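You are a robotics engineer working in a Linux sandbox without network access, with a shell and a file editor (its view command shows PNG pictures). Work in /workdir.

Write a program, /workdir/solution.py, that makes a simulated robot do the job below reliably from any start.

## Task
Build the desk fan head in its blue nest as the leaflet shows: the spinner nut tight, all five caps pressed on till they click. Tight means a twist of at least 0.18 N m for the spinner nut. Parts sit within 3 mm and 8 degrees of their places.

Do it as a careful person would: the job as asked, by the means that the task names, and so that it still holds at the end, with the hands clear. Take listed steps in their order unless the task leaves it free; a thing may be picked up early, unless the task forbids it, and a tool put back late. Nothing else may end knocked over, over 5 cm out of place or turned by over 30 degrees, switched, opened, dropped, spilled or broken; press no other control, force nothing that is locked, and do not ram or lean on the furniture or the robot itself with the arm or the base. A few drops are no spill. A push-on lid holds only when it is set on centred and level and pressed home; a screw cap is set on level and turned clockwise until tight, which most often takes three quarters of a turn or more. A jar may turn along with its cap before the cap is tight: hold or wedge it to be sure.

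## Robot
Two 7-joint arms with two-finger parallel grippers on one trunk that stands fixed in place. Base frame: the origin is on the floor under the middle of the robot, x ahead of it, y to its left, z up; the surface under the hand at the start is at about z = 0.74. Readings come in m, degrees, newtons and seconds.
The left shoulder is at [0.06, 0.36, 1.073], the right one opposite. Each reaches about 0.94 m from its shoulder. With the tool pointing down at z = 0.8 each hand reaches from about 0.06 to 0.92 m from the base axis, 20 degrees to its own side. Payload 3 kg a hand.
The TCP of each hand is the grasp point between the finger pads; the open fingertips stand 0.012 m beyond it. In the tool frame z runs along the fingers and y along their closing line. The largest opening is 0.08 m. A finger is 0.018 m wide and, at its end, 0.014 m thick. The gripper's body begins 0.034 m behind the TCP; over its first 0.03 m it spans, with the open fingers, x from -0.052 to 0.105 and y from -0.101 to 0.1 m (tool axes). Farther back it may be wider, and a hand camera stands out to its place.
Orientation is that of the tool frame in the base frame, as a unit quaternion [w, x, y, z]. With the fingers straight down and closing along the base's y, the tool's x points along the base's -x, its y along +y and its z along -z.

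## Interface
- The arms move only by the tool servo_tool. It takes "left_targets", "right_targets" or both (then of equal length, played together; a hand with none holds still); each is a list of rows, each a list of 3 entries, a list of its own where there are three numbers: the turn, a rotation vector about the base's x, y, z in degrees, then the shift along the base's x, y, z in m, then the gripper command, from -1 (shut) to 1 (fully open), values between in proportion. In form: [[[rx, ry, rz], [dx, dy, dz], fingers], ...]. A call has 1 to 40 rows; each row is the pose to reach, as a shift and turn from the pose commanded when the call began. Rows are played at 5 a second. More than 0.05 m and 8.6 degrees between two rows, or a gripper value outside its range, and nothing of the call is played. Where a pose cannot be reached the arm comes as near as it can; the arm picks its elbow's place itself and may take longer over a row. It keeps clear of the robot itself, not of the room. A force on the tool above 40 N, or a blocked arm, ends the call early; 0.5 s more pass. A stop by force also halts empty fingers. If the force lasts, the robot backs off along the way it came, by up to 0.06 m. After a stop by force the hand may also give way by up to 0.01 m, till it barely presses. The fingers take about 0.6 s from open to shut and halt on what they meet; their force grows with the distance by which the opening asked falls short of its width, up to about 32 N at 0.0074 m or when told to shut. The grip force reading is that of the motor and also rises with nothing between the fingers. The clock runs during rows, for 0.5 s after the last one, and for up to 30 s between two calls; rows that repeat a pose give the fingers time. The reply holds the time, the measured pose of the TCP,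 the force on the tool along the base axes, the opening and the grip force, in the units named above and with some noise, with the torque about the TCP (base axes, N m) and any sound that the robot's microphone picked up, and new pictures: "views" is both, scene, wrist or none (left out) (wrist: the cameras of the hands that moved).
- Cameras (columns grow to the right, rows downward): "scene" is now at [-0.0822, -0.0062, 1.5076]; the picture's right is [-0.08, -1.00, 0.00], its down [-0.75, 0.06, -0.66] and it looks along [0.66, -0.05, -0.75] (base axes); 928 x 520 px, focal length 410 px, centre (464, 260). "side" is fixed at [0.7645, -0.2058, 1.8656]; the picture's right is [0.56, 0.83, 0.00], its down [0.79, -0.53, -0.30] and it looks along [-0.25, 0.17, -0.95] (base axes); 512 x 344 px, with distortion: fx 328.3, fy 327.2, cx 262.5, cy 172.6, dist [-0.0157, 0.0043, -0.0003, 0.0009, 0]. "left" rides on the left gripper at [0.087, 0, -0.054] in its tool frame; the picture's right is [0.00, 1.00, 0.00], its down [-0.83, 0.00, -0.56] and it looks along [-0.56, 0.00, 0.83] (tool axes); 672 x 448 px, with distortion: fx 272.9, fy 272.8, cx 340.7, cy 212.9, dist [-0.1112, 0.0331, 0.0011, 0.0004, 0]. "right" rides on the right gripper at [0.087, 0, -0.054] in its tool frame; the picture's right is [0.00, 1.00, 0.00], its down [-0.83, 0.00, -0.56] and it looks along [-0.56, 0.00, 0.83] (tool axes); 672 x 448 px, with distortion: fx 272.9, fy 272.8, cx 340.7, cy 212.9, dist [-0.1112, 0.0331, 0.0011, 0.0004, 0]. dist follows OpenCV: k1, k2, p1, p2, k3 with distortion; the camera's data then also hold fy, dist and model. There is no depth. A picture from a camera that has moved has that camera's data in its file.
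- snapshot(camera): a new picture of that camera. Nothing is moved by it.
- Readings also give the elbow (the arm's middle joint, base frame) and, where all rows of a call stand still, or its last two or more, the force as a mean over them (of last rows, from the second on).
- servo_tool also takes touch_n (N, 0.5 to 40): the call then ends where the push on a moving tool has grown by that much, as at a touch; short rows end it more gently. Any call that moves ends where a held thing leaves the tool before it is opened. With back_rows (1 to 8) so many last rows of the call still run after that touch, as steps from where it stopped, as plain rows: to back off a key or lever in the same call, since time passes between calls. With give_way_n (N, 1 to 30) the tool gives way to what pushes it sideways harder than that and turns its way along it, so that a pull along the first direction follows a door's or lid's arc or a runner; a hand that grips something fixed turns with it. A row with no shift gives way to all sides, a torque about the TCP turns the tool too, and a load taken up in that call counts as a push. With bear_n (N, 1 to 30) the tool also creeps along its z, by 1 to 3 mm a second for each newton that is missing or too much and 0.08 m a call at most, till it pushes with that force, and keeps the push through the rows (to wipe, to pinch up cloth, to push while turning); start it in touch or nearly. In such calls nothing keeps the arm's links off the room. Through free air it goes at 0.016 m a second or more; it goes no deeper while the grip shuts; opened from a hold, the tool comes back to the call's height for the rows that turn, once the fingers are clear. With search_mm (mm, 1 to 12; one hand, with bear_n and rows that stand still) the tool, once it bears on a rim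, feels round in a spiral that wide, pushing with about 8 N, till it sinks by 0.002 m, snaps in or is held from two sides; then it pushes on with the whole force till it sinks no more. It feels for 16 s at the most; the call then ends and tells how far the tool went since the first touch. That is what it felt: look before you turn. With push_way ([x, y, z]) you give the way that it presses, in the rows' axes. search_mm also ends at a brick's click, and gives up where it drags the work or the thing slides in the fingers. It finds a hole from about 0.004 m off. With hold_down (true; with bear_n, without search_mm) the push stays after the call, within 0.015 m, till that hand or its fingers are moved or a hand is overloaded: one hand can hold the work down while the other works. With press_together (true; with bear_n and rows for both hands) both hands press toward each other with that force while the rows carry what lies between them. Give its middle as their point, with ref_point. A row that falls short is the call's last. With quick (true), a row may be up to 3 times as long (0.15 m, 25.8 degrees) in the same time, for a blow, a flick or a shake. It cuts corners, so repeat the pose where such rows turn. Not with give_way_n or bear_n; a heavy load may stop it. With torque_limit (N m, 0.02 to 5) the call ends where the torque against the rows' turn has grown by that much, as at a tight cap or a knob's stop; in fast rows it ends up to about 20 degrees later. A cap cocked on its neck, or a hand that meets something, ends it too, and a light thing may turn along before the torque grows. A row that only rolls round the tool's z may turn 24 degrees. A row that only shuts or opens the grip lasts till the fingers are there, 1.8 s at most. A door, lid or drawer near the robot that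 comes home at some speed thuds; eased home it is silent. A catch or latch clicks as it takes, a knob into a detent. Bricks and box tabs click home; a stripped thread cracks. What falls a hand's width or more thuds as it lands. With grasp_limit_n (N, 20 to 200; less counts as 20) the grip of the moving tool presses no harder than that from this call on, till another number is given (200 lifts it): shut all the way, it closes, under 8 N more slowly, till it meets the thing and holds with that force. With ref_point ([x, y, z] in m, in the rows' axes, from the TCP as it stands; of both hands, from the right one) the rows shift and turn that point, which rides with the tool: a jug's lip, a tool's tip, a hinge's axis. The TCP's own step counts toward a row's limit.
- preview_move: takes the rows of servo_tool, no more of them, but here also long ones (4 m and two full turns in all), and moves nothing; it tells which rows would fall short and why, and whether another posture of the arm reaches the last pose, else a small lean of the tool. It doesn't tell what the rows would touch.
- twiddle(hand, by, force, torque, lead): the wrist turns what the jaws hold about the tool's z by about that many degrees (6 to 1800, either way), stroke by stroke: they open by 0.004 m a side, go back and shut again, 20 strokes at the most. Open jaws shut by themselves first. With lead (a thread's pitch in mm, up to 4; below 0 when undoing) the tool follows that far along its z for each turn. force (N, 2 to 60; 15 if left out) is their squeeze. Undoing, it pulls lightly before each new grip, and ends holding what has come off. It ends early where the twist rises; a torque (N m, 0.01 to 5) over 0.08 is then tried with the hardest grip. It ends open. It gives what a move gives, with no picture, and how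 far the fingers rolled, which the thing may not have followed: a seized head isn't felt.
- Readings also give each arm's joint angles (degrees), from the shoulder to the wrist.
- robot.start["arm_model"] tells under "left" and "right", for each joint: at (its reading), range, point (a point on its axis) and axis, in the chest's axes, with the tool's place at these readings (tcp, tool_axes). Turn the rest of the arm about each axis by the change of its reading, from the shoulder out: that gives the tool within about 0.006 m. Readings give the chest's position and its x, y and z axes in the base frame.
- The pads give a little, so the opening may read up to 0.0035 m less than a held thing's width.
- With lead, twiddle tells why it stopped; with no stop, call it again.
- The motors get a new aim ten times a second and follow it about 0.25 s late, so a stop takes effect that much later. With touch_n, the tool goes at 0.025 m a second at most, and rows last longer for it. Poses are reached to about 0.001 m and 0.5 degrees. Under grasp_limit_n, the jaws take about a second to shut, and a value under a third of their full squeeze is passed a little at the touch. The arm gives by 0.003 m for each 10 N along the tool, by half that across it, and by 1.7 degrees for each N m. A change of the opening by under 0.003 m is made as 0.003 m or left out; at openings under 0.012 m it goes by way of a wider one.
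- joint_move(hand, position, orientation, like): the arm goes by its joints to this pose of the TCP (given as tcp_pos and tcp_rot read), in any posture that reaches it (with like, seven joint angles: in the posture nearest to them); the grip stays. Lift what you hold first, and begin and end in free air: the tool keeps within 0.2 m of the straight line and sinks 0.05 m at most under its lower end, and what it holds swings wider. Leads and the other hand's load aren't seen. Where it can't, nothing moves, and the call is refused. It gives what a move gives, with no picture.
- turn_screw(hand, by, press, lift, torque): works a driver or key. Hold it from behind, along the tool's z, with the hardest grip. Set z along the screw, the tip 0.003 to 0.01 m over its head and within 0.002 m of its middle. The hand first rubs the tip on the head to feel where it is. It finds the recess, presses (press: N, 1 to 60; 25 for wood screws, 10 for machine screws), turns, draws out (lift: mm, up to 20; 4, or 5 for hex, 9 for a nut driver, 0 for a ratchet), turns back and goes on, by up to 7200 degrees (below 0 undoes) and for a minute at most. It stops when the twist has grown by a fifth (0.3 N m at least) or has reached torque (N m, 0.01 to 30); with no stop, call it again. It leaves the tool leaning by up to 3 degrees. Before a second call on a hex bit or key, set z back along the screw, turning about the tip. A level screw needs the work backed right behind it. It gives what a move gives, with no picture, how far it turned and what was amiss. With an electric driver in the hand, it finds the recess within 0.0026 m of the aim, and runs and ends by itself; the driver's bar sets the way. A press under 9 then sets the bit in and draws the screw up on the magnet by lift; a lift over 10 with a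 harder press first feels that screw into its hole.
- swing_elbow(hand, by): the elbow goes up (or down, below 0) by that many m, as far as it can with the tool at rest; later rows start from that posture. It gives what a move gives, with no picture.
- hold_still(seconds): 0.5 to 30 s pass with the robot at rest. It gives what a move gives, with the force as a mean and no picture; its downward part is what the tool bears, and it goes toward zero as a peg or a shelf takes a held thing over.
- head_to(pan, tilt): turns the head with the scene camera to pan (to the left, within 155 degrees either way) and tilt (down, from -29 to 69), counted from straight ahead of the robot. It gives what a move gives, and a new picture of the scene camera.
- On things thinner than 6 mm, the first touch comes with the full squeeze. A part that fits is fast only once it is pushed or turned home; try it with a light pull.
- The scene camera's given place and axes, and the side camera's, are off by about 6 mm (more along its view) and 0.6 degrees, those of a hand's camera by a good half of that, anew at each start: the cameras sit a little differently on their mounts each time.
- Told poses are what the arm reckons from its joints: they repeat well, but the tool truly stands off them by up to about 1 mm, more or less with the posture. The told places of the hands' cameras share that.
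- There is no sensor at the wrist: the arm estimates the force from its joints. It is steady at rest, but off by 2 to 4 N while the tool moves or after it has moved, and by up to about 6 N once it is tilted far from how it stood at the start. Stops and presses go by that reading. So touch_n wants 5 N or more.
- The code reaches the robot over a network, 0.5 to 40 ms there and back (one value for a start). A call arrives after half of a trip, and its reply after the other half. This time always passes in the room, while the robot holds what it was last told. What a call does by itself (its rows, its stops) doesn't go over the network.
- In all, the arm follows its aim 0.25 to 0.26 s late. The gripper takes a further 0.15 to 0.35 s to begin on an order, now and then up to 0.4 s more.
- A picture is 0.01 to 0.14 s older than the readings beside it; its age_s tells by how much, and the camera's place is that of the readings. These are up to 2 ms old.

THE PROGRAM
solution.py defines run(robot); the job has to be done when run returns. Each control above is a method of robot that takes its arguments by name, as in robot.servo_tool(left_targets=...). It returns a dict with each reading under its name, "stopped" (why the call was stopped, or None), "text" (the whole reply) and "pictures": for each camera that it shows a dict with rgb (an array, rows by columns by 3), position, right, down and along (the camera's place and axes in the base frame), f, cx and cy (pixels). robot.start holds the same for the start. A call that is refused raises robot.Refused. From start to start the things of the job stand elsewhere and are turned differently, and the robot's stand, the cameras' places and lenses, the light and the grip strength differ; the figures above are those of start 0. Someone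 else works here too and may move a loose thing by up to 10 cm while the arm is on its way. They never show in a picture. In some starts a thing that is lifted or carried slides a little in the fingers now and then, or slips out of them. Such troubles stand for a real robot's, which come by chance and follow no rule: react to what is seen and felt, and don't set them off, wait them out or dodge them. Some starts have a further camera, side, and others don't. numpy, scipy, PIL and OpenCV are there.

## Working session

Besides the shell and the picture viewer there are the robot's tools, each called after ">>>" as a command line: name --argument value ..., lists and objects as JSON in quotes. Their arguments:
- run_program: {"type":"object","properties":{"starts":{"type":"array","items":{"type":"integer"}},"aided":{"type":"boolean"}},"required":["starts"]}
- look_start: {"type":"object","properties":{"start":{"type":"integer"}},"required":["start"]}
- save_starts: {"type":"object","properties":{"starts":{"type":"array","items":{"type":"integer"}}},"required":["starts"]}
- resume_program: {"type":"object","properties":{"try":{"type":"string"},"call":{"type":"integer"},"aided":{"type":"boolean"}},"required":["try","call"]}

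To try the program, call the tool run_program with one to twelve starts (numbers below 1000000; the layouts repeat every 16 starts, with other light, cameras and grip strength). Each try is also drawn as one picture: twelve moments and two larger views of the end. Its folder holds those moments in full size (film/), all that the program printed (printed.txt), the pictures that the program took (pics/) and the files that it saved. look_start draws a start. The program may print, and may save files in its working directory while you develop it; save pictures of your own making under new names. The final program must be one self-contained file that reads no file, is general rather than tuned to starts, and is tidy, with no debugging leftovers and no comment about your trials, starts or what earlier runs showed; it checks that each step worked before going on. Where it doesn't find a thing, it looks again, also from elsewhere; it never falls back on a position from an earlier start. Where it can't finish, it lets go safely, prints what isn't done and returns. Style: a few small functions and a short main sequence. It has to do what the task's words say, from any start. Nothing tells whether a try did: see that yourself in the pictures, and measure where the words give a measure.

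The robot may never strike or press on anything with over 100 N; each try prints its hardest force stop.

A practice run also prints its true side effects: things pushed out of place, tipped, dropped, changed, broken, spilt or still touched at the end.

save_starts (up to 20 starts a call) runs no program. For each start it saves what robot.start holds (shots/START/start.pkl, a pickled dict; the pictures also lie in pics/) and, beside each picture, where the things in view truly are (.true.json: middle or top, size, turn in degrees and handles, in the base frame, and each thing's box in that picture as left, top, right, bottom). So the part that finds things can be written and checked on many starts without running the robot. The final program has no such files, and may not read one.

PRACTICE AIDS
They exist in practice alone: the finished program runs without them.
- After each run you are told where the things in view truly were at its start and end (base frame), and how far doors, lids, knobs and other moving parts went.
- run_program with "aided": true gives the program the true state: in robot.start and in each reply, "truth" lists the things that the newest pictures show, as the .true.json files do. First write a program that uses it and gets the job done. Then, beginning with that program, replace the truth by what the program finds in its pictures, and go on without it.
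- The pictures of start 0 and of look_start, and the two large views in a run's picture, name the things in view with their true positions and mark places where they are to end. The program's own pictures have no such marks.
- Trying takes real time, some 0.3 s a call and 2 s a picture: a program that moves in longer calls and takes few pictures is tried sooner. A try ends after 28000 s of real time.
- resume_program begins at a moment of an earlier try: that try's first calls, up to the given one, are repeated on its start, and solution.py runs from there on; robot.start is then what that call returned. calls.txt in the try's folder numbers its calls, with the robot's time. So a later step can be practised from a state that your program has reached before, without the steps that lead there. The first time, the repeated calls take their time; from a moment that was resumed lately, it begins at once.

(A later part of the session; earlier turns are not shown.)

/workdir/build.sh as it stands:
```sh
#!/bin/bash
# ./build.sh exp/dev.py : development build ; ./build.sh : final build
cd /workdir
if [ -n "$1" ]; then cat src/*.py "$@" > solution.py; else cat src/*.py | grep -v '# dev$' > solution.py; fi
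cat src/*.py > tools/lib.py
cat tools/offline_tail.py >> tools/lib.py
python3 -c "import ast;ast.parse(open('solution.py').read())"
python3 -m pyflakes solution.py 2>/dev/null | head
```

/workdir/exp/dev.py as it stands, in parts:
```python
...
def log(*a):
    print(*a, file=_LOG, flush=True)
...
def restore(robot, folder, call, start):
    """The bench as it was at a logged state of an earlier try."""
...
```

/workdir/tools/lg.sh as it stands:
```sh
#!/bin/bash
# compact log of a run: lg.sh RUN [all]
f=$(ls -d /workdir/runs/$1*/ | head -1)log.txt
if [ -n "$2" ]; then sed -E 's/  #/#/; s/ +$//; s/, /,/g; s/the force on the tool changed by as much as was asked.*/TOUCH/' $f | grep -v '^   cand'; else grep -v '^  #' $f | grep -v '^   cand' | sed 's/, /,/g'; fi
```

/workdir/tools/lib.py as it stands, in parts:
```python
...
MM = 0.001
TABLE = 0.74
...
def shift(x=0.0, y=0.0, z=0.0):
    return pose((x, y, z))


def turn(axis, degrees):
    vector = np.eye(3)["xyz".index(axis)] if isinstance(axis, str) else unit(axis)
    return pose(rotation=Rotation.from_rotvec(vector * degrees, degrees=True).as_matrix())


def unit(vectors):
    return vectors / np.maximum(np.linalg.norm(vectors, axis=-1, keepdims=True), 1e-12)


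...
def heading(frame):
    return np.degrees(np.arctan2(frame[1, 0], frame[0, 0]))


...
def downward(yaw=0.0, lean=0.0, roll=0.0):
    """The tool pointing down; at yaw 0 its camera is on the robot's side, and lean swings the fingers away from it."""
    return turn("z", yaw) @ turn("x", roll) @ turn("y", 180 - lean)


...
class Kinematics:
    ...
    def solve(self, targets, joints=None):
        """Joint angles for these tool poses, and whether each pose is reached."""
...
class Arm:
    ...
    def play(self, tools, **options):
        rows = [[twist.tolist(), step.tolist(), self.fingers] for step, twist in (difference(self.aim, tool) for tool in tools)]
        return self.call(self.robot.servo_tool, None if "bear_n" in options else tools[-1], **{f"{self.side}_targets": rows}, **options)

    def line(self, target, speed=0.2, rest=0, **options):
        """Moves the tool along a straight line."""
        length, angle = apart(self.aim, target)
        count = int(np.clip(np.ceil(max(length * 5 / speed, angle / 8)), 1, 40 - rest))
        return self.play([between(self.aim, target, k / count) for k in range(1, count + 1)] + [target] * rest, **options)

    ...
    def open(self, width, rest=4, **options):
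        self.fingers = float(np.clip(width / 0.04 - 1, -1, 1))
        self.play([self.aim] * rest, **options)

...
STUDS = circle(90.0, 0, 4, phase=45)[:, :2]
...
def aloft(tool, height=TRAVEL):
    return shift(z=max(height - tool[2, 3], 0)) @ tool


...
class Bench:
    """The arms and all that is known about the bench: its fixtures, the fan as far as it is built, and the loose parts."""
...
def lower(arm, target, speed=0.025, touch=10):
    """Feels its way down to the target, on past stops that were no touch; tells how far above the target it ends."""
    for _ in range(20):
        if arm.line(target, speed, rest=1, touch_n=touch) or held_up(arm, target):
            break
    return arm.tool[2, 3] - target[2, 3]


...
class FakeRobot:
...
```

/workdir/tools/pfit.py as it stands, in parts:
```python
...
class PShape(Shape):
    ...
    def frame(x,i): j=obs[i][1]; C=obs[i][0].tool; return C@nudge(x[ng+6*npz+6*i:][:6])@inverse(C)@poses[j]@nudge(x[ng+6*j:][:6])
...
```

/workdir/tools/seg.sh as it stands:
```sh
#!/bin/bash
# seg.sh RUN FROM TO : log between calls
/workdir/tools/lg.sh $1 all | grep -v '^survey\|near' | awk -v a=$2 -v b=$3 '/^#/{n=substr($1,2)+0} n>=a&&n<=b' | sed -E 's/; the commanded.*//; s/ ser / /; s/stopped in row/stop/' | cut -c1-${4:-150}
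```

```bash
cd /workdir; tools/seg.sh 045_start55 1016 1020 200; tools/seg.sh 045_start55 1229 1240 200; cat > exp/h1.py <<'E'
def press_variant(b, arm, top, out, lean, off, forces=(12, 15, 18, 22, 26), way=0):
    hover = arm.aim
    R = turn(np.cross((0, 0, 1), out), lean) @ downward(heading(hover) + 180)
    tool = shift(*top + out * off * MM) @ R @ shift(z=-11.5 * MM)
    arm.line(aloft(tool, hover[2, 3]), 0.03, rest=1)
    lower(arm, shift(z=-4 * MM) @ tool, 0.015, 6)
    for f in forces:
        if not arm.snapped:
            arm.play([arm.aim] * 8, bear_n=f, push_way=(np.array([0, 0, -1.]) - out * np.tan(np.radians(way))).tolist())
    log('VARIANT', lean, off, way, arm.snapped)
    arm.line(aloft(arm.aim, hover[2, 3]), 0.05, rest=2); arm.aim = arm.tool
    return arm.snapped
def setup(robot):
    b = restore(robot, '045_start55', 1019, 0); arm = b.arms[1]
    top = np.r_[arm.tool[:2, 3] + (-0.5 * MM, 0), TABLE + 124 * MM]; out = np.r_[unit(top[:2] - b.fan[0].frame[:2, 3]), 0]
    arm.open(0, 5)
    return b, arm, top, out
E
cat > tmp/x.py <<'E'
def experiment(robot):
    b, arm, top, out = setup(robot)
    for lean, off in ((0, 0), (4, 0), (8, 0)):
        if press_variant(b, arm, top, out, lean, off): break
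E
./build.sh exp/dev.py exp/h1.py tmp/x.py
```

```text
#1016 r t1794 p[542.7,-133.9,863.7] F[1.9,-0.4,2.4] w18.4
#1017 r t1795 p[543.3,-134.0,875.6] F[1.5,1.4,-1.7] w18.4
#1018 r t1796 p[542.9,-133.8,905.7] F[2.5,-1.4,0.2] w18.4
  seated stud cap [0.4,0.1,1.1] [0.1,-0.1,0.4] 0.82
      true [-1.6,-0.4,1.5] tilt 0 0
#1020 r t1798 p[543.0,-133.7,905.6] F[2.4,-1.4,0.2] w0.0
#1229 r t2068 p[543.0,-134.1,884.0] F[2.5,0.1,-1.1] w12.9
  load stud cap [-0.1,-0.0,0.1] [0.0,0.0,-0.0] 0.92 w 12.9 tcp [0.2,-0.1,15.7] [180.0,-8.4,180.0]
      true [-1.3,0.2,0.7] tilt 0 0
  base guard [0.2,0.7,-0.1] [-0.8,-0.0,0.0] 0.83 3 1.0
#1231 r t2069 p[542.3,-132.1,884.2] F[3.0,-0.8,-0.8] w12.9
#1232 r t2071 p[542.1,-132.1,869.4] F[2.3,0.0,0.1] w12.9 {'touch_n': 6} stop 10 (right hand): TOUCH
#1233 r t2072 p[542.0,-132.2,869.2] F[1.3,-0.8,2.7] w12.9
#1234 r t2073 p[541.9,-132.2,869.1] F[2.1,-0.3,0.8] w12.9
  sink 3.6 [-0.4,0.2]
#1235 r t2082 p[541.3,-136.3,862.0] F[3.2,2.9,0.1] w12.9 {'bear_n': 8,'search_mm': 3.5,'push_way': [0,0,-1]} the right tool went since the first touch: [-0.0007,-0.0037,-0.0026] | heard: snap | stop 2
#1236 r t2083 p[541.2,-135.8,862.5] F[5.4,4.0,-3.4] w12.6 {'touch_n': 6}
  searched -3.0 [-1.1,-3.4]
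#1237 r t2086 p[541.3,-135.4,862.7] F[2.6,0.3,-0.3] w17.7
#1238 r t2087 p[540.2,-137.1,875.6] F[2.9,-0.2,-1.2] w17.7
#1239 r t2088 p[540.1,-136.9,905.3] F[2.6,0.3,-1.3] w17.7
  seated stud cap [-1.0,-0.0,-0.1] [0.1,-0.2,0.6] 0.86
      true [-0.8,-0.1,0.3] tilt 0 1
--- call 1240 t 2088
TAKE centre cap right 0.6 setting_grips guard [562.9,-219.4,754.4] [-120.0,0.0,-180.0]
```

>>> resume_program --try "045_start55" --call 1019 --aided true

```text
start 55: the program ran to its end; ended at 1808 s after 7 calls; force stops 1, the hardest at 40 N; side effects: none; picture: runs/046_start55/film.png
truly, at the start (base frame, m): spacer ring middle [0.485, -0.063, 0.744], turned -121.0 degrees; impeller hub middle [0.515, -0.494, 0.746], turned 0.0 degrees; fan blade middle [0.539, 0.315, 0.748], turned -25.0 degrees; fan blade middle [0.495, 0.459, 0.748], turned 51.0 degrees; fan blade middle [0.4, 0.032, 0.748], turned 108.0 degrees; fan blade middle [0.471, 0.165, 0.769], turned 0.0 degrees; fan blade middle [0.57, 0.099, 0.748], turned -130.0 degrees; fan blade middle [0.78, -0.079, 0.748], turned -134.0 degrees; clamp disc middle [0.503, -0.294, 0.744], turned 98.0 degrees; rim ring middle [0.698, 0.244, 0.755], turned 90.0 degrees; wire front guard middle [0.715, -0.394, 0.759], turned 61.0 degrees; spinner nut middle [0.814, -0.175, 0.748], turned -164.0 degrees; stud cap middle [0.668, -0.21, 0.747], turned 157.0 degrees; stud cap middle [0.473, -0.386, 0.747], turned -4.0 degrees; stud cap middle [0.762, -0.133, 0.747], turned -142.0 degrees; stud cap middle [0.496, -0.237, 0.747], turned -93.0 degrees
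truly, at the end (base frame, m): spacer ring middle [0.605, -0.07, 0.802], turned 44.0 degrees; impeller hub middle [0.605, -0.07, 0.813], turned 89.0 degrees; fan blade middle [0.605, -0.113, 0.826], turned -91.0 degrees; fan blade middle [0.567, -0.091, 0.826], turned -151.0 degrees; fan blade middle [0.568, -0.047, 0.826], turned 147.0 degrees; fan blade middle [0.606, -0.026, 0.826], turned 89.0 degrees; fan blade middle [0.642, -0.092, 0.826], turned -31.0 degrees; fan blade middle [0.643, -0.048, 0.826], turned 29.0 degrees; clamp disc middle [0.605, -0.07, 0.837], turned 94.0 degrees; rim ring middle [0.605, -0.07, 0.829], turned 1.0 degrees; wire front guard middle [0.605, -0.07, 0.863], turned 1.0 degrees; spinner nut middle [0.605, -0.07, 0.85], turned -127.0 degrees; stud cap middle [0.54, -0.007, 0.855], turned 11.0 degrees; stud cap middle [0.542, -0.135, 0.855], turned 26.0 degrees; stud cap middle [0.67, -0.133, 0.855], turned 34.0 degrees; stud cap middle [0.668, -0.005, 0.855], turned -137.0 degrees
```

```bash
cd /workdir; tools/seg.sh 046 0 200 150
```

```text
#1 r t1798 p[542.9,-133.8,905.6] F[2.4,-1.4,0.2] w0.0
#2 r t1799 p[542.7,-133.4,905.5] F[2.8,-1.6,0.4] w0.0
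#3 r t1802 p[542.4,-133.3,875.9] F[0.2,-0.1,1.1] w0.0 {'touch_n': 6} stop 13 (right hand): TOUCH
#4 r t1803 p[542.4,-134.0,875.9] F[-0.5,0.7,3.8] w0.0
#5 r t1804 p[542.3,-133.9,876.2] F[0.3,0.7,0.9] w0.0
#6 r t1806 p[542.4,-134.3,874.1] F[-2.9,-1.8,11.4] w0.0 {'bear_n': 12,'push_way': [0.0,0.0,-1.0]} heard: snap
VARIANT 0 0 0 True
#7 r t1808 p[542.7,-133.9,901.0] F[1.7,-0.3,-0.9] w0.0
cpu 0 calls 7 t 1808
```

```bash
cd /workdir; cat > tmp/x.py <<'E'
def experiment(robot):
    b, arm, top, out = setup(robot)
    for lean, off in ((-8, 0), (-3, 0), (0, 0)):
        if press_variant(b, arm, top, out, lean, off, (7, 9, 11, 14, 18, 22)): break
E
./build.sh exp/dev.py exp/h1.py tmp/x.py
```

```text
(no output)
```

>>> resume_program --try "045_start55" --call 1019

```text
start 55: the program ran to its end; ended at 1835 s after 23 calls; force stops 0; side effects: none; picture: runs/047_start55/film.png
truly, at the start (base frame, m): spacer ring middle [0.485, -0.063, 0.744], turned -121.0 degrees; impeller hub middle [0.515, -0.494, 0.746], turned 0.0 degrees; fan blade middle [0.539, 0.315, 0.748], turned -25.0 degrees; fan blade middle [0.495, 0.459, 0.748], turned 51.0 degrees; fan blade middle [0.4, 0.032, 0.748], turned 108.0 degrees; fan blade middle [0.471, 0.165, 0.769], turned 0.0 degrees; fan blade middle [0.57, 0.099, 0.748], turned -130.0 degrees; fan blade middle [0.78, -0.079, 0.748], turned -134.0 degrees; clamp disc middle [0.503, -0.294, 0.744], turned 98.0 degrees; rim ring middle [0.698, 0.244, 0.755], turned 90.0 degrees; wire front guard middle [0.715, -0.394, 0.759], turned 61.0 degrees; spinner nut middle [0.814, -0.175, 0.748], turned -164.0 degrees; stud cap middle [0.668, -0.21, 0.747], turned 157.0 degrees; stud cap middle [0.473, -0.386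, 0.747], turned -4.0 degrees; stud cap middle [0.762, -0.133, 0.747], turned -142.0 degrees; stud cap middle [0.496, -0.237, 0.747], turned -93.0 degrees
truly, at the end (base frame, m): impeller hub middle [0.605, -0.07, 0.813], turned 89.0 degrees; fan blade middle [0.605, -0.113, 0.826], turned -91.0 degrees; fan blade middle [0.567, -0.091, 0.826], turned -151.0 degrees; fan blade middle [0.569, -0.047, 0.826], turned 148.0 degrees; fan blade middle [0.607, -0.026, 0.826], turned 88.0 degrees; fan blade middle [0.642, -0.092, 0.826], turned -31.0 degrees; fan blade middle [0.643, -0.049, 0.826], turned 29.0 degrees; clamp disc middle [0.606, -0.07, 0.837], turned 93.0 degrees; rim ring middle [0.606, -0.07, 0.829], turned 1.0 degrees; wire front guard middle [0.606, -0.069, 0.863], turned 1.0 degrees; spinner nut middle [0.605, -0.07, 0.85], turned -127.0 degrees; stud cap middle [0.541, -0.006, 0.855], turned 11.0 degrees; stud cap middle [0.542, -0.134, 0.855], turned 23.0 degrees; stud cap middle [0.67, -0.133, 0.855], turned 34.0 degrees; stud cap middle [0.669, -0.005, 0.855], turned -137.0 degrees; centre cap middle [0.563, -0.219, 0.745], turned 176.0 degrees
```

```bash
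cd /workdir; tools/seg.sh 047 0 200 150; cat > tmp/x.py <<'E'
def experiment(robot):
    b, arm, top, out = setup(robot)
    for lean, off in ((4, 0), (0, 0)):
        if press_variant(b, arm, top, out, lean, off, (7, 9, 11, 14, 18, 22)): break
E
./build.sh exp/dev.py exp/h1.py tmp/x.py
```

```text
#1 r t1798 p[542.8,-133.9,905.8] F[2.4,-1.4,0.2] w0.0
#2 r t1799 p[543.8,-132.9,905.6] F[2.7,-1.9,0.6] w0.0
#3 r t1802 p[544.9,-131.9,876.0] F[1.1,0.4,1.3] w0.0 {'touch_n': 6} stop 13 (right hand): TOUCH
#4 r t1803 p[543.8,-133.1,875.0] F[1.2,1.0,2.8] w0.0
#5 r t1804 p[543.4,-132.8,874.5] F[1.6,1.2,4.7] w0.0
#6 r t1804 p[543.6,-132.7,874.8] F[1.4,1.1,3.5] w0.0
#7 r t1807 p[543.0,-132.5,873.2] F[0.2,0.1,6.8] w0.0 {'bear_n': 7,'push_way': [0.0,0.0,-1.0]}
#8 r t1809 p[543.3,-132.8,872.8] F[-0.4,-1.1,8.9] w0.0 {'bear_n': 9,'push_way': [0.0,0.0,-1.0]}
#9 r t1811 p[543.3,-133.2,872.5] F[-0.6,-2.0,10.2] w0.0 {'bear_n': 11,'push_way': [0.0,0.0,-1.0]}
#10 r t1813 p[543.5,-133.6,872.1] F[-2.2,-3.0,13.8] w0.0 {'bear_n': 14,'push_way': [0.0,0.0,-1.0]}
#11 r t1815 p[543.7,-133.7,872.1] F[-4.3,-4.7,17.1] w0.0 {'bear_n': 18,'push_way': [0.0,0.0,-1.0]}
#12 r t1817 p[543.6,-133.9,871.9] F[-5.7,-5.6,21.3] w0.0 {'bear_n': 22,'push_way': [0.0,0.0,-1.0]}
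VARIANT -8 0 0 False
#13 r t1819 p[543.0,-133.1,897.0] F[2.1,-1.2,-1.0] w0.0
#14 r t1820 p[542.6,-133.6,897.0] F[3.3,-0.5,-0.8] w0.0
#15 r t1822 p[542.9,-132.8,876.2] F[1.9,0.5,1.5] w0.0 {'touch_n': 6} stop 10 (right hand): TOUCH
#16 r t1823 p[543.0,-133.9,875.7] F[1.6,0.6,4.4] w0.0
#17 r t1824 p[543.1,-133.7,875.5] F[0.0,-0.5,7.2] w0.0
#18 r t1825 p[543.1,-133.4,875.8] F[1.1,0.4,4.2] w0.0
#19 r t1827 p[543.1,-133.5,875.5] F[0.1,-0.5,7.1] w0.0 {'bear_n': 7,'push_way': [0.0,0.0,-1.0]}
#20 r t1829 p[543.5,-134.3,874.8] F[-1.0,-1.8,9.4] w0.0 {'bear_n': 9,'push_way': [0.0,0.0,-1.0]}
#21 r t1831 p[543.5,-134.4,874.6] F[-1.4,-2.1,10.1] w0.0 {'bear_n': 11,'push_way': [0.0,0.0,-1.0]}
#22 r t1833 p[543.3,-134.2,874.1] F[-2.7,-2.9,14.4] w0.0 {'bear_n': 14,'push_way': [0.0,0.0,-1.0]} heard: snap
VARIANT -3 0 0 True
#23 r t1835 p[542.8,-133.8,891.0] F[2.5,0.6,-1.3] w0.0
cpu 0 calls 23 t 1835
```

>>> resume_program --try "045_start55" --call 1019

```text
start 55: the program ran to its end; ended at 1814 s after 10 calls; force stops 0; side effects: none; picture: runs/048_start55/film.png
truly, at the start (base frame, m): spacer ring middle [0.485, -0.063, 0.744], turned -121.0 degrees; impeller hub middle [0.515, -0.494, 0.746], turned 0.0 degrees; fan blade middle [0.539, 0.315, 0.748], turned -25.0 degrees; fan blade middle [0.495, 0.459, 0.748], turned 51.0 degrees; fan blade middle [0.4, 0.032, 0.748], turned 108.0 degrees; fan blade middle [0.471, 0.165, 0.769], turned 0.0 degrees; fan blade middle [0.57, 0.099, 0.748], turned -130.0 degrees; fan blade middle [0.78, -0.079, 0.748], turned -134.0 degrees; clamp disc middle [0.503, -0.294, 0.744], turned 98.0 degrees; rim ring middle [0.698, 0.244, 0.755], turned 90.0 degrees; wire front guard middle [0.715, -0.394, 0.759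], turned 61.0 degrees; spinner nut middle [0.814, -0.175, 0.748], turned -164.0 degrees; stud cap middle [0.668, -0.21, 0.747], turned 157.0 degrees; stud cap middle [0.473, -0.386, 0.747], turned -4.0 degrees; stud cap middle [0.762, -0.133, 0.747], turned -142.0 degrees; stud cap middle [0.496, -0.237, 0.747], turned -93.0 degrees
truly, at the end (base frame, m): impeller hub middle [0.605, -0.07, 0.813], turned 88.0 degrees; fan blade middle [0.604, -0.113, 0.826], turned -91.0 degrees; fan blade middle [0.567, -0.09, 0.826], turned -152.0 degrees; fan blade middle [0.569, -0.047, 0.826], turned 147.0 degrees; fan blade middle [0.607, -0.026, 0.826], turned 88.0 degrees; fan blade middle [0.642, -0.092, 0.826], turned -31.0 degrees; fan blade middle [0.643, -0.049, 0.826], turned 29.0 degrees; clamp disc middle [0.606, -0.07, 0.837], turned 93.0 degrees; rim ring middle [0.606, -0.07, 0.829], turned 0.0 degrees; wire front guard middle [0.606, -0.069, 0.863], turned 0.0 degrees; spinner nut middle [0.605, -0.07, 0.85], turned -128.0 degrees; stud cap middle [0.541, -0.006, 0.855], turned 10.0 degrees; stud cap middle [0.541, -0.134, 0.855], turned 24.0 degrees; stud cap middle [0.669, -0.134, 0.855], turned 34.0 degrees; stud cap middle [0.669, -0.006, 0.855], turned -137.0 degrees; centre cap middle [0.563, -0.219, 0.745], turned 176.0 degrees
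```

```bash
cd /workdir; tools/seg.sh 048 0 200 150; cd tools; cat > q5.py <<'E'
from lib import *
b=Bench(FakeRobot(0))
for c in ((756,-170),(755,-70),(655,-20),(555,-121),(655,-219)):
  for s in STUDS:
    p=np.r_[(c+s)*MM,0.876]; o=[]
    for a in b.arms:
        r=a.chain.solve([shift(*p)@downward(y) for y in range(0,360,45)])[1]&a.chain.solve([shift(*p+(0,0,.035))@downward(y) for y in range(0,360,45)])[1]; o.append(''.join('x' if k else '.' for k in r))
    print(c,np.sign(s),o)
E
python3 q5.py
```

```text
#1 r t1798 p[542.8,-133.9,905.8] F[2.4,-1.4,0.2] w0.0
#2 r t1799 p[542.3,-134.9,905.5] F[2.1,-0.8,0.1] w0.0
#3 r t1802 p[542.5,-134.8,876.2] F[1.2,0.6,0.5] w0.0 {'touch_n': 6} stop 12 (right hand): TOUCH
#4 r t1803 p[541.1,-134.6,876.1] F[1.5,-1.1,3.7] w0.0
#5 r t1804 p[540.2,-134.8,876.4] F[1.1,0.2,1.0] w0.0
#6 r t1806 p[540.6,-134.6,875.9] F[-1.0,-1.1,6.2] w0.0 {'bear_n': 7,'push_way': [0.0,0.0,-1.0]}
#7 r t1808 p[540.7,-134.7,875.8] F[-1.5,-1.9,8.6] w0.0 {'bear_n': 9,'push_way': [0.0,0.0,-1.0]}
#8 r t1810 p[540.9,-134.4,875.8] F[-2.4,-3.4,10.5] w0.0 {'bear_n': 11,'push_way': [0.0,0.0,-1.0]}
#9 r t1812 p[541.1,-134.5,874.7] F[-3.6,-4.1,14.3] w0.0 {'bear_n': 14,'push_way': [0.0,0.0,-1.0]} heard: snap
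VARIANT 4 0 0 True
#10 r t1814 p[540.4,-134.4,899.6] F[1.6,-0.4,-0.7] w0.0
cpu 0 calls 10 t 1814
(756, -170) [1. 1.] ['........', 'xxxxx.xx']
(756, -170) [-1.  1.] ['xx.xxxxx', 'xxxxxxxx']
(756, -170) [-1. -1.] ['........', 'xxxxx.xx']
(756, -170) [ 1. -1.] ['........', 'xxxxx.xx']
(755, -70) [1. 1.] ['........', '........']
(755, -70) [-1.  1.] ['xx.xxxxx', 'xxxxxx.x']
(755, -70) [-1. -1.] ['xx.xxxxx', 'xxxxxxxx']
(755, -70) [ 1. -1.] ['........', 'xxxxx.xx']
(655, -20) [1. 1.] ['xxxxxxxx', 'xxxxxx.x']
(655, -20) [-1.  1.] ['xx.xxxxx', 'xxxxxx.x']
(655, -20) [-1. -1.] ['xx.xxxxx', 'xxxxxx.x']
(655, -20) [ 1. -1.] ['xx.xxxxx', 'xxxxxxxx']
(555, -121) [1. 1.] ['xx.xxxxx', 'xxxxxx.x']
(555, -121) [-1.  1.] ['xx.xxxxx', 'xxxxxx.x']
(555, -121) [-1. -1.] ['xx.xxxxx', 'xxxxxxxx']
(555, -121) [ 1. -1.] ['xx.xxxxx', 'xxxxx.xx']
(655, -219) [1. 1.] ['........', 'xxxxxxxx']
(655, -219) [-1.  1.] ['xx.xxxxx', 'xxxxxxxx']
(655, -219) [-1. -1.] ['........', 'xxxxx.xx']
(655, -219) [ 1. -1.] ['........', 'xxxxx.xx']
```

```bash
cd /workdir/tools; cat > q5.py <<'E'
from lib import *
for s in (12,14):
  b=Bench(FakeRobot(s))
  print(FakeRobot(s).start['arm_model']['right']['range'])
  for p in ((819,-6),(822,-3)):
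    for z in (0.872,0.885,0.905):
      o=[]
      for a in b.arms:
        P=np.r_[np.array(p)*MM,z]; d=P-a.chain.shoulder; az=np.degrees(np.arctan2(d[1],d[0]))
        r=a.chain.solve([shift(*P)@downward(az,l) for l in range(0,13)])[1]; o.append(''.join('x' if k else '.' for k in r))
      print(p,z,o)
E
python3 q5.py; grep -h 'TAKE stud' ../runs/035_start44/log.txt ../runs/035_start30/log.txt
```

```text
[[-164.0, 164.0], [-99.0, 99.0], [-164.0, 164.0], [6.0, 174.0], [-164.0, 164.0], [-33.0, 179.0], [-209.0, 119.0]]
(819, -6) 0.872 ['............x', '..........xxx']
(819, -6) 0.885 ['............x', '..........xxx']
(819, -6) 0.905 ['............x', '..........xxx']
(822, -3) 0.872 ['............x', '...........xx']
(822, -3) 0.885 ['............x', '...........xx']
(822, -3) 0.905 ['............x', '............x']
[[-164.0, 164.0], [-99.0, 99.0], [-164.0, 164.0], [6.0, 174.0], [-164.0, 164.0], [-33.0, 179.0], [-209.0, 119.0]]
(819, -6) 0.872 ['............x', '..........xxx']
(819, -6) 0.885 ['............x', '..........xxx']
(819, -6) 0.905 ['............x', '..........xxx']
(822, -3) 0.872 ['............x', '...........xx']
(822, -3) 0.885 ['............x', '...........xx']
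(822, -3) 0.905 ['............x', '...........xx']
TAKE stud cap right 0.3 setting_grips guard [699.0,-341.6,756.9] [105.0,0.0,-180.0]
TAKE stud cap right 0.3 setting_grips guard [612.0,-161.6,756.6] [180.0,0.0,180.0]
TAKE stud cap right 2.3 setting_grips guard [640.6,-4.7,759.4] [135.0,16.0,-180.0]
TAKE stud cap right 3.0 setting_grips guard [747.7,148.5,759.3] [30.0,-24.0,180.0]
TAKE stud cap right 0.3 setting_grips guard [637.1,-175.9,756.6] [-105.0,-0.0,-180.0]
TAKE stud cap right 0.6 setting_grips guard [684.6,130.6,757.7] [-135.0,8.0,-180.0]
TAKE stud cap left 1.6 setting_grips guard [711.7,96.5,757.9] [75.0,8.0,-180.0]
TAKE stud cap right 2.5 setting_grips guard [729.3,-195.0,758.6] [-105.0,16.0,-180.0]
```

```bash
cd /workdir; cat > tmp/x.py <<'E'
def experiment(robot):
    b, arm, top, out = setup(robot)
    top[:2] = 0.5416, -0.1340
    for off in (4, 5, 6, 7, 8, 9, 10, 11):
        arm.line(aloft(arm.aim, 0.895), 0.03)
        if press_variant(b, arm, top, out, -13, off, (15, 22)): break
E
./build.sh exp/dev.py exp/h1.py tmp/x.py
```

```text
(no output)
```

>>> resume_program --try "045_start55" --call 1019

```text
start 55: the program ran to its end; ended at 1881 s after 64 calls; force stops 0; side effects: none; picture: runs/049_start55/film.png
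truly, at the start (base frame, m): spacer ring middle [0.485, -0.063, 0.744], turned -121.0 degrees; impeller hub middle [0.515, -0.494, 0.746], turned 0.0 degrees; fan blade middle [0.539, 0.315, 0.748], turned -25.0 degrees; fan blade middle [0.495, 0.459, 0.748], turned 51.0 degrees; fan blade middle [0.4, 0.032, 0.748], turned 108.0 degrees; fan blade middle [0.471, 0.165, 0.769], turned 0.0 degrees; fan blade middle [0.57, 0.099, 0.748], turned -130.0 degrees; fan blade middle [0.78, -0.079, 0.748], turned -134.0 degrees; clamp disc middle [0.503, -0.294, 0.744], turned 98.0 degrees; rim ring middle [0.698, 0.244, 0.755], turned 90.0 degrees; wire front guard middle [0.715, -0.394, 0.759], turned 61.0 degrees; spinner nut middle [0.814, -0.175, 0.748], turned -164.0 degrees; stud cap middle [0.668, -0.21, 0.747], turned 157.0 degrees; stud cap middle [0.473, -0.386, 0.747], turned -4.0 degrees; stud cap middle [0.762, -0.133, 0.747], turned -142.0 degrees; stud cap middle [0.496, -0.237, 0.747], turned -93.0 degrees
truly, at the end (base frame, m): impeller hub middle [0.605, -0.07, 0.813], turned 89.0 degrees; fan blade middle [0.605, -0.113, 0.826], turned -91.0 degrees; fan blade middle [0.567, -0.091, 0.826], turned -151.0 degrees; fan blade middle [0.568, -0.048, 0.826], turned 148.0 degrees; fan blade middle [0.606, -0.027, 0.826], turned 89.0 degrees; fan blade middle [0.643, -0.092, 0.826], turned -31.0 degrees; fan blade middle [0.643, -0.049, 0.826], turned 29.0 degrees; clamp disc middle [0.605, -0.07, 0.837], turned 94.0 degrees; rim ring middle [0.605, -0.07, 0.829], turned 1.0 degrees; wire front guard middle [0.605, -0.07, 0.863], turned 1.0 degrees; spinner nut middle [0.605, -0.07, 0.85], turned -127.0 degrees; stud cap middle [0.54, -0.007, 0.855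], turned 11.0 degrees; stud cap middle [0.542, -0.135, 0.855], turned 30.0 degrees; stud cap middle [0.668, -0.005, 0.855], turned -136.0 degrees; centre cap middle [0.563, -0.219, 0.745], turned 176.0 degrees; rear guard with motor middle [0.605, -0.07, 0.802], turned -89.0 degrees
```

```bash
cd /workdir; tools/seg.sh 049 0 200 150 | grep 'bear\|VAR'; sed -i 's/for off in .*/for off in (14, 13, 12, 11, 10, 9, 8, 7):/' tmp/x.py; ./build.sh exp/dev.py exp/h1.py tmp/x.py
```

```text
#9 r t1808 p[540.5,-135.3,873.5] F[-2.6,-2.9,15.0] w0.0 {'bear_n': 15,'push_way': [0.0,0.0,-1.0]}
#10 r t1810 p[540.6,-135.7,873.2] F[-5.4,-4.5,22.2] w0.0 {'bear_n': 22,'push_way': [0.0,0.0,-1.0]}
VARIANT -13 4 0 False
#18 r t1820 p[539.4,-137.3,873.6] F[-2.4,-3.6,15.0] w0.0 {'bear_n': 15,'push_way': [0.0,0.0,-1.0]}
#19 r t1822 p[539.1,-137.0,873.4] F[-4.6,-5.8,22.1] w0.0 {'bear_n': 22,'push_way': [0.0,0.0,-1.0]}
VARIANT -13 5 0 False
#27 r t1832 p[539.7,-137.9,874.8] F[-1.3,-3.7,15.1] w0.0 {'bear_n': 15,'push_way': [0.0,0.0,-1.0]}
#28 r t1834 p[539.4,-138.6,874.1] F[-6.3,-7.1,23.4] w0.0 {'bear_n': 22,'push_way': [0.0,0.0,-1.0]}
VARIANT -13 6 0 False
#36 r t1844 p[539.3,-138.2,875.3] F[-2.9,-2.1,14.9] w0.0 {'bear_n': 15,'push_way': [0.0,0.0,-1.0]}
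#37 r t1846 p[539.1,-138.2,875.1] F[-4.2,-3.7,21.6] w0.0 {'bear_n': 22,'push_way': [0.0,0.0,-1.0]}
VARIANT -13 7 0 False
#45 r t1856 p[538.8,-138.4,875.4] F[-1.8,-3.1,13.7] w0.0 {'bear_n': 15,'push_way': [0.0,0.0,-1.0]}
#46 r t1858 p[539.0,-138.6,875.3] F[-3.8,-4.7,20.9] w0.0 {'bear_n': 22,'push_way': [0.0,0.0,-1.0]}
VARIANT -13 8 0 False
#54 r t1868 p[538.2,-138.4,875.6] F[-3.1,-3.5,15.2] w0.0 {'bear_n': 15,'push_way': [0.0,0.0,-1.0]}
#55 r t1870 p[538.1,-138.5,875.6] F[-5.9,-5.2,21.8] w0.0 {'bear_n': 22,'push_way': [0.0,0.0,-1.0]}
VARIANT -13 9 0 False
#63 r t1880 p[537.0,-139.0,875.9] F[-4.1,-3.8,16.2] w0.0 {'bear_n': 15,'push_way': [0.0,0.0,-1.0]} heard: snap
VARIANT -13 10 0 True
```

>>> resume_program --try "045_start55" --call 1019

```text
start 55: the program ran to its end; ended at 1808 s after 8 calls; force stops 0; side effects: none; picture: runs/050_start55/film.png
truly, at the start (base frame, m): spacer ring middle [0.485, -0.063, 0.744], turned -121.0 degrees; impeller hub middle [0.515, -0.494, 0.746], turned 0.0 degrees; fan blade middle [0.539, 0.315, 0.748], turned -25.0 degrees; fan blade middle [0.495, 0.459, 0.748], turned 51.0 degrees; fan blade middle [0.4, 0.032, 0.748], turned 108.0 degrees; fan blade middle [0.471, 0.165, 0.769], turned 0.0 degrees; fan blade middle [0.57, 0.099, 0.748], turned -130.0 degrees; fan blade middle [0.78, -0.079, 0.748], turned -134.0 degrees; clamp disc middle [0.503, -0.294, 0.744], turned 98.0 degrees; rim ring middle [0.698, 0.244, 0.755], turned 90.0 degrees; wire front guard middle [0.715, -0.394, 0.759], turned 61.0 degrees; spinner nut middle [0.814, -0.175, 0.748], turned -164.0 degrees; stud cap middle [0.668, -0.21, 0.747], turned 157.0 degrees; stud cap middle [0.473, -0.386, 0.747], turned -4.0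 degrees; stud cap middle [0.762, -0.133, 0.747], turned -142.0 degrees; stud cap middle [0.496, -0.237, 0.747], turned -93.0 degrees
truly, at the end (base frame, m): impeller hub middle [0.605, -0.07, 0.813], turned 89.0 degrees; fan blade middle [0.605, -0.113, 0.826], turned -91.0 degrees; fan blade middle [0.567, -0.091, 0.826], turned -151.0 degrees; fan blade middle [0.569, -0.047, 0.826], turned 147.0 degrees; fan blade middle [0.606, -0.026, 0.826], turned 89.0 degrees; fan blade middle [0.642, -0.092, 0.826], turned -31.0 degrees; fan blade middle [0.643, -0.048, 0.826], turned 29.0 degrees; clamp disc middle [0.605, -0.07, 0.837], turned 93.0 degrees; rim ring middle [0.605, -0.07, 0.829], turned 1.0 degrees; wire front guard middle [0.605, -0.069, 0.863], turned 1.0 degrees; spinner nut middle [0.605, -0.07, 0.85], turned -127.0 degrees; stud cap middle [0.54, -0.007, 0.855], turned 11.0 degrees; stud cap middle [0.542, -0.135, 0.855], turned 27.0 degrees; stud cap middle [0.67, -0.133, 0.855], turned 34.0 degrees; stud cap middle [0.668, -0.005, 0.855], turned -137.0 degrees; centre cap middle [0.563, -0.219, 0.745], turned 176.0 degrees
```

```bash
cd /workdir; tools/seg.sh 050 0 200 150 | grep 'bear\|VAR'
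```

```text
#7 r t1806 p[533.7,-142.2,876.0] F[-4.3,-3.5,14.7] w0.0 {'bear_n': 15,'push_way': [0.0,0.0,-1.0]} heard: snap
VARIANT -13 14 0 True
```

```bash
cd /workdir && ls && wc -l src/* && cat build.sh && cat src/00_head* src/10_geometry* src/20_arm*
```

```text
build.sh
exp
log.txt
pics
runs
shots
solution.py
src
start0
tmp
tools
   21 src/00_head.py
   69 src/10_geometry.py
  135 src/20_arm.py
   46 src/30_view.py
  107 src/40_shapes.py
   96 src/50_fit.py
   56 src/52_search.py
   38 src/55_calibrate.py
  151 src/60_parts.py
  237 src/70_find.py
  170 src/74_grips.py
  204 src/76_plan.py
   30 src/78_bench.py
  190 src/80_move.py
  240 src/85_handle.py
  101 src/90_main.py
 1891 total
#!/bin/bash
# ./build.sh exp/dev.py : development build ; ./build.sh : final build
cd /workdir
if [ -n "$1" ]; then cat src/*.py "$@" > solution.py; else cat src/*.py | grep -v '# dev$' > solution.py; fi
cat src/*.py > tools/lib.py
cat tools/offline_tail.py >> tools/lib.py
python3 -c "import ast;ast.parse(open('solution.py').read())"
python3 -m pyflakes solution.py 2>/dev/null | head
"""Builds the desk fan head in its nest. Lengths are in metres, angles in degrees, poses are 4 x 4 matrices."""
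import copy
import itertools
from collections import namedtuple

import cv2
import numpy as np
from scipy.spatial import cKDTree
from scipy.spatial.transform import Rotation

MM = 0.001
TABLE = 0.74
TRAVEL = 0.99

# The parts in the leaflet's order, and how many there are of each.
COUNTS = {"back": 1, "spacer": 1, "hub": 1, "blade": 6, "disc": 1, "nut": 1, "ring": 1, "guard": 1, "stud cap": 4, "centre cap": 1}


class Failed(Exception):
    """A step did not work out."""


# ---------------------------------------------------------------- geometry

def pose(place=(0, 0, 0), rotation=np.eye(3)):
    result = np.eye(4)
    result[:3, :3], result[:3, 3] = rotation, place
    return result


def poses(places, twists):
    """Many poses from their places and rotation vectors in degrees."""
    result = np.tile(np.eye(4), (len(places), 1, 1))
    result[:, :3, :3], result[:, :3, 3] = Rotation.from_rotvec(twists, degrees=True).as_matrix(), places
    return result


def shift(x=0.0, y=0.0, z=0.0):
    return pose((x, y, z))


def turn(axis, degrees):
    vector = np.eye(3)["xyz".index(axis)] if isinstance(axis, str) else unit(axis)
    return pose(rotation=Rotation.from_rotvec(vector * degrees, degrees=True).as_matrix())


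def unit(vectors):
    return vectors / np.maximum(np.linalg.norm(vectors, axis=-1, keepdims=True), 1e-12)


def inverse(frame):
    return np.linalg.inv(frame)


def carry(frame, points):
    """Points taken along by a pose, or by each of many poses."""
    offset = frame[:3, 3] if frame.ndim == 2 else frame[:, None, :3, 3]
    return np.asarray(points) @ frame[..., :3, :3].swapaxes(-1, -2) + offset


def difference(start, end):
    """The shift and the turn (a rotation vector) that lead from one pose to another."""
    return end[:3, 3] - start[:3, 3], Rotation.from_matrix(end[:3, :3] @ start[:3, :3].T).as_rotvec(degrees=True)


def apart(start, end):
    return tuple(np.linalg.norm(part) for part in difference(start, end))


def between(start, end, share):
    step, twist = difference(start, end)
    return pose(start[:3, 3] + step * share, Rotation.from_rotvec(twist * share, degrees=True).as_matrix() @ start[:3, :3])


def heading(frame):
    return np.degrees(np.arctan2(frame[1, 0], frame[0, 0]))


def tilt(frame):
    return np.degrees(np.arccos(np.clip(frame[2, 2], -1, 1)))


def wrap(degrees, period=360):
    return (degrees + period / 2) % period - period / 2


def downward(yaw=0.0, lean=0.0, roll=0.0):
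    """The tool pointing down; at yaw 0 its camera is on the robot's side, and lean swings the fingers away from it."""
    return turn("z", yaw) @ turn("x", roll) @ turn("y", 180 - lean)


# ---------------------------------------------------------------- arms

class Kinematics:
    """Forward and inverse kinematics of one arm, for many poses at once."""
    REST = np.array([0, 25, 0, 100, 0, 60, -45.0])
    STIFF = np.array([0.2, 0.1, 1.0, 0.0, 0.6, 0.1, 0.0])

    def __init__(self, model, chest):
        self.zero, self.limits = np.array(model["at"]), np.array(model["range"])
        self.limits = self.limits + [6, -6]
        self.limits[3] = 38, 160
        self.points = carry(chest, model["point"])
        self.axes = unit(np.array(model["axis"])) @ chest[:3, :3].T
        self.tool = chest @ pose(model["tcp"], Rotation.from_matrix(np.array(model["tool_axes"]).T).as_matrix())
        self.shoulder = self.points[0]

    def forward(self, joints):
        """Tool poses, and each joint's place and axis."""
        joints = np.atleast_2d(joints)
        rotation, offset = np.tile(np.eye(3), (len(joints), 1, 1)), np.zeros((len(joints), 3))
        places, axes = [], []
        for point, axis, angles in zip(self.points, self.axes, np.radians(joints - self.zero).T):
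            places.append(rotation @ point + offset)
            axes.append(rotation @ axis)
            cross = np.cross(np.eye(3), axis)
            spin = np.eye(3) + np.sin(angles)[:, None, None] * cross + (1 - np.cos(angles))[:, None, None] * (cross @ cross)
            rotation = rotation @ spin
            offset = places[-1] - rotation @ point
        tools = np.tile(np.eye(4), (len(joints), 1, 1))
        tools[:, :3, :3], tools[:, :3, 3] = rotation @ self.tool[:3, :3], rotation @ self.tool[:3, 3] + offset
        return tools, np.stack(places, 1), np.stack(axes, 1)

    def errors(self, tools, targets):
        twist = Rotation.from_matrix(targets[:, :3, :3] @ tools[:, :3, :3].transpose(0, 2, 1)).as_rotvec()
        return np.c_[targets[:, :3, 3] - tools[:, :3, 3], 0.2 * twist]

    def seeds(self, targets):
        joints = np.tile(self.REST, (len(targets), 1))
        way = targets[:, :3, 3] - 0.2 * targets[:, :3, 2] - self.shoulder
        joints[:, 0] = np.degrees(np.arctan2(way[:, 1], way[:, 0])) * self.axes[0, 2]
        tools, _, axes = self.forward(joints)
        twist = Rotation.from_matrix(targets[:, :3, :3] @ tools[:, :3, :3].transpose(0, 2, 1)).as_rotvec(degrees=True)
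        joints[:, 6] += (twist * axes[:, 6]).sum(1)
        return joints

    def solve(self, targets, joints=None):
        """Joint angles for these tool poses, and whether each pose is reached."""
        targets = np.array(targets).reshape(-1, 4, 4)
        joints = self.seeds(targets) if joints is None else np.array(np.broadcast_to(joints, (len(targets), 7)))
        for step in range(40):
            tools, places, axes = self.forward(joints)
            jacobian = np.concatenate([np.cross(axes, tools[:, None, :3, 3] - places), 0.2 * axes], 2).transpose(0, 2, 1)
            inside = np.minimum(joints - self.limits[:, 0], self.limits[:, 1] - joints)
            ease = 0.15 * self.STIFF * (self.REST - joints) + np.sign(self.limits.mean(1) - joints) * np.maximum(15 - inside, 0) * 0.4
            ease = np.radians(ease) * (step < 28)
            wanted = self.errors(tools, targets) - np.einsum("nij,nj->ni", jacobian, ease)
            gain = np.linalg.solve(jacobian @ jacobian.transpose(0, 2, 1) + 2e-4 * np.eye(6), wanted[..., None])
            change = np.degrees(ease + (jacobian * gain).sum(1))
            change *= 20 / np.maximum(np.abs(change).max(1, keepdims=True), 20)
            joints = np.clip(joints + change, *self.limits.T)
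        return joints, np.linalg.norm(self.errors(self.forward(joints)[0], targets), axis=1) < 0.7 * MM

    def strain(self, joints):
        """How awkward postures are: 0 in the middle of the ranges, about 1 for each joint at its end."""
        inside = np.minimum(joints - self.limits[:, 0], self.limits[:, 1] - joints)
        return (np.clip(1 - inside / 25, 0, 1) ** 2).sum(-1) + (np.abs(joints[..., [2, 4]]).sum(-1) / 150) ** 2


class Arm:
    """One arm with its gripper and camera. tool is the measured pose, aim the commanded one, load the part in the hand."""

    def __init__(self, robot, side):
        self.robot, self.side, self.fingers, self.load, self.snapped, self.refused = robot, side, 1.0, None, False, []
        start = robot.start
        self.chain = Kinematics(start["arm_model"][side], pose(start["chest position"], np.array(start["chest axes"]).T))
        self.read(start)
        self.told_mount = inverse(self.tool) @ camera_pose(start["pictures"][side])
        self.mount, self.gains = self.told_mount, np.ones(3)

    def read(self, reply, aim=None):
        def get(name):
            return np.array(reply[f"{self.side}_{name}"])
        self.tool = pose(get("tcp_pos"), Rotation.from_quat(np.roll(get("tcp_rot"), -1)).as_matrix())
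        self.joints, self.width, self.text = get("joint angles"), float(get("gripper_width")), reply["text"]
        self.snapped |= any(line.startswith("heard") and ("snap" in line or "click" in line) for line in self.text.splitlines())
        self.aim = self.tool if aim is None or reply.get("stopped") else aim
        return not reply.get("stopped")

    def call(self, control, aim=None, **arguments):
        """Runs one of the robot's controls, which is to end at the aim; tells whether it got to its end without a stop."""
        try:
            return self.read(control(**arguments), aim)
        except self.robot.Refused as refusal:
            raise Failed(f"the {self.side} arm refused a move: {refusal}") from refusal

    def play(self, tools, **options):
        rows = [[twist.tolist(), step.tolist(), self.fingers] for step, twist in (difference(self.aim, tool) for tool in tools)]
        return self.call(self.robot.servo_tool, None if "bear_n" in options else tools[-1], **{f"{self.side}_targets": rows}, **options)

    def line(self, target, speed=0.2, rest=0, **options):
        """Moves the tool along a straight line."""
        length, angle = apart(self.aim, target)
        count = int(np.clip(np.ceil(max(length * 5 / speed, angle / 8)), 1, 40 - rest))
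        return self.play([between(self.aim, target, k / count) for k in range(1, count + 1)] + [target] * rest, **options)

    def swing(self, target, joints, splits=2):
        """Goes by the joints, through free air; a way that is refused as a whole is taken in halves."""
        quaternion = np.roll(Rotation.from_matrix(target[:3, :3]).as_quat(), 1)
        try:
            self.call(self.robot.joint_move, target, hand=self.side, position=target[:3, 3].tolist(),
                      orientation=quaternion.tolist(), like=np.ravel(joints).tolist())
        except Failed:
            if not splits:
                self.refused.append(target)
                raise
            posture = (self.joints + joints) / 2
            halfway = pose((self.tool[:3, 3] + target[:3, 3]) / 2, self.chain.forward(posture)[0][0, :3, :3])
            self.swing(halfway, self.chain.solve(halfway, posture)[0], splits - 1)
            self.swing(target, joints, splits - 1)

    def refusals(self, target):
        """How often the robot has found no way to about this pose."""
        return sum(np.dot(apart(target, other), (20, 0.04)) < 1 for other in self.refused)

    def open(self, width, rest=4, **options):
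        self.fingers = float(np.clip(width / 0.04 - 1, -1, 1))
        self.play([self.aim] * rest, **options)

    def look(self):
        picture = self.robot.snapshot(camera=self.side)["pictures"][self.side]
        self.tool = camera_pose(picture) @ inverse(self.told_mount)
        view = View(picture, self.tool @ self.mount, self.tool, self.width)
        view.rgb *= self.gains
        return view
```

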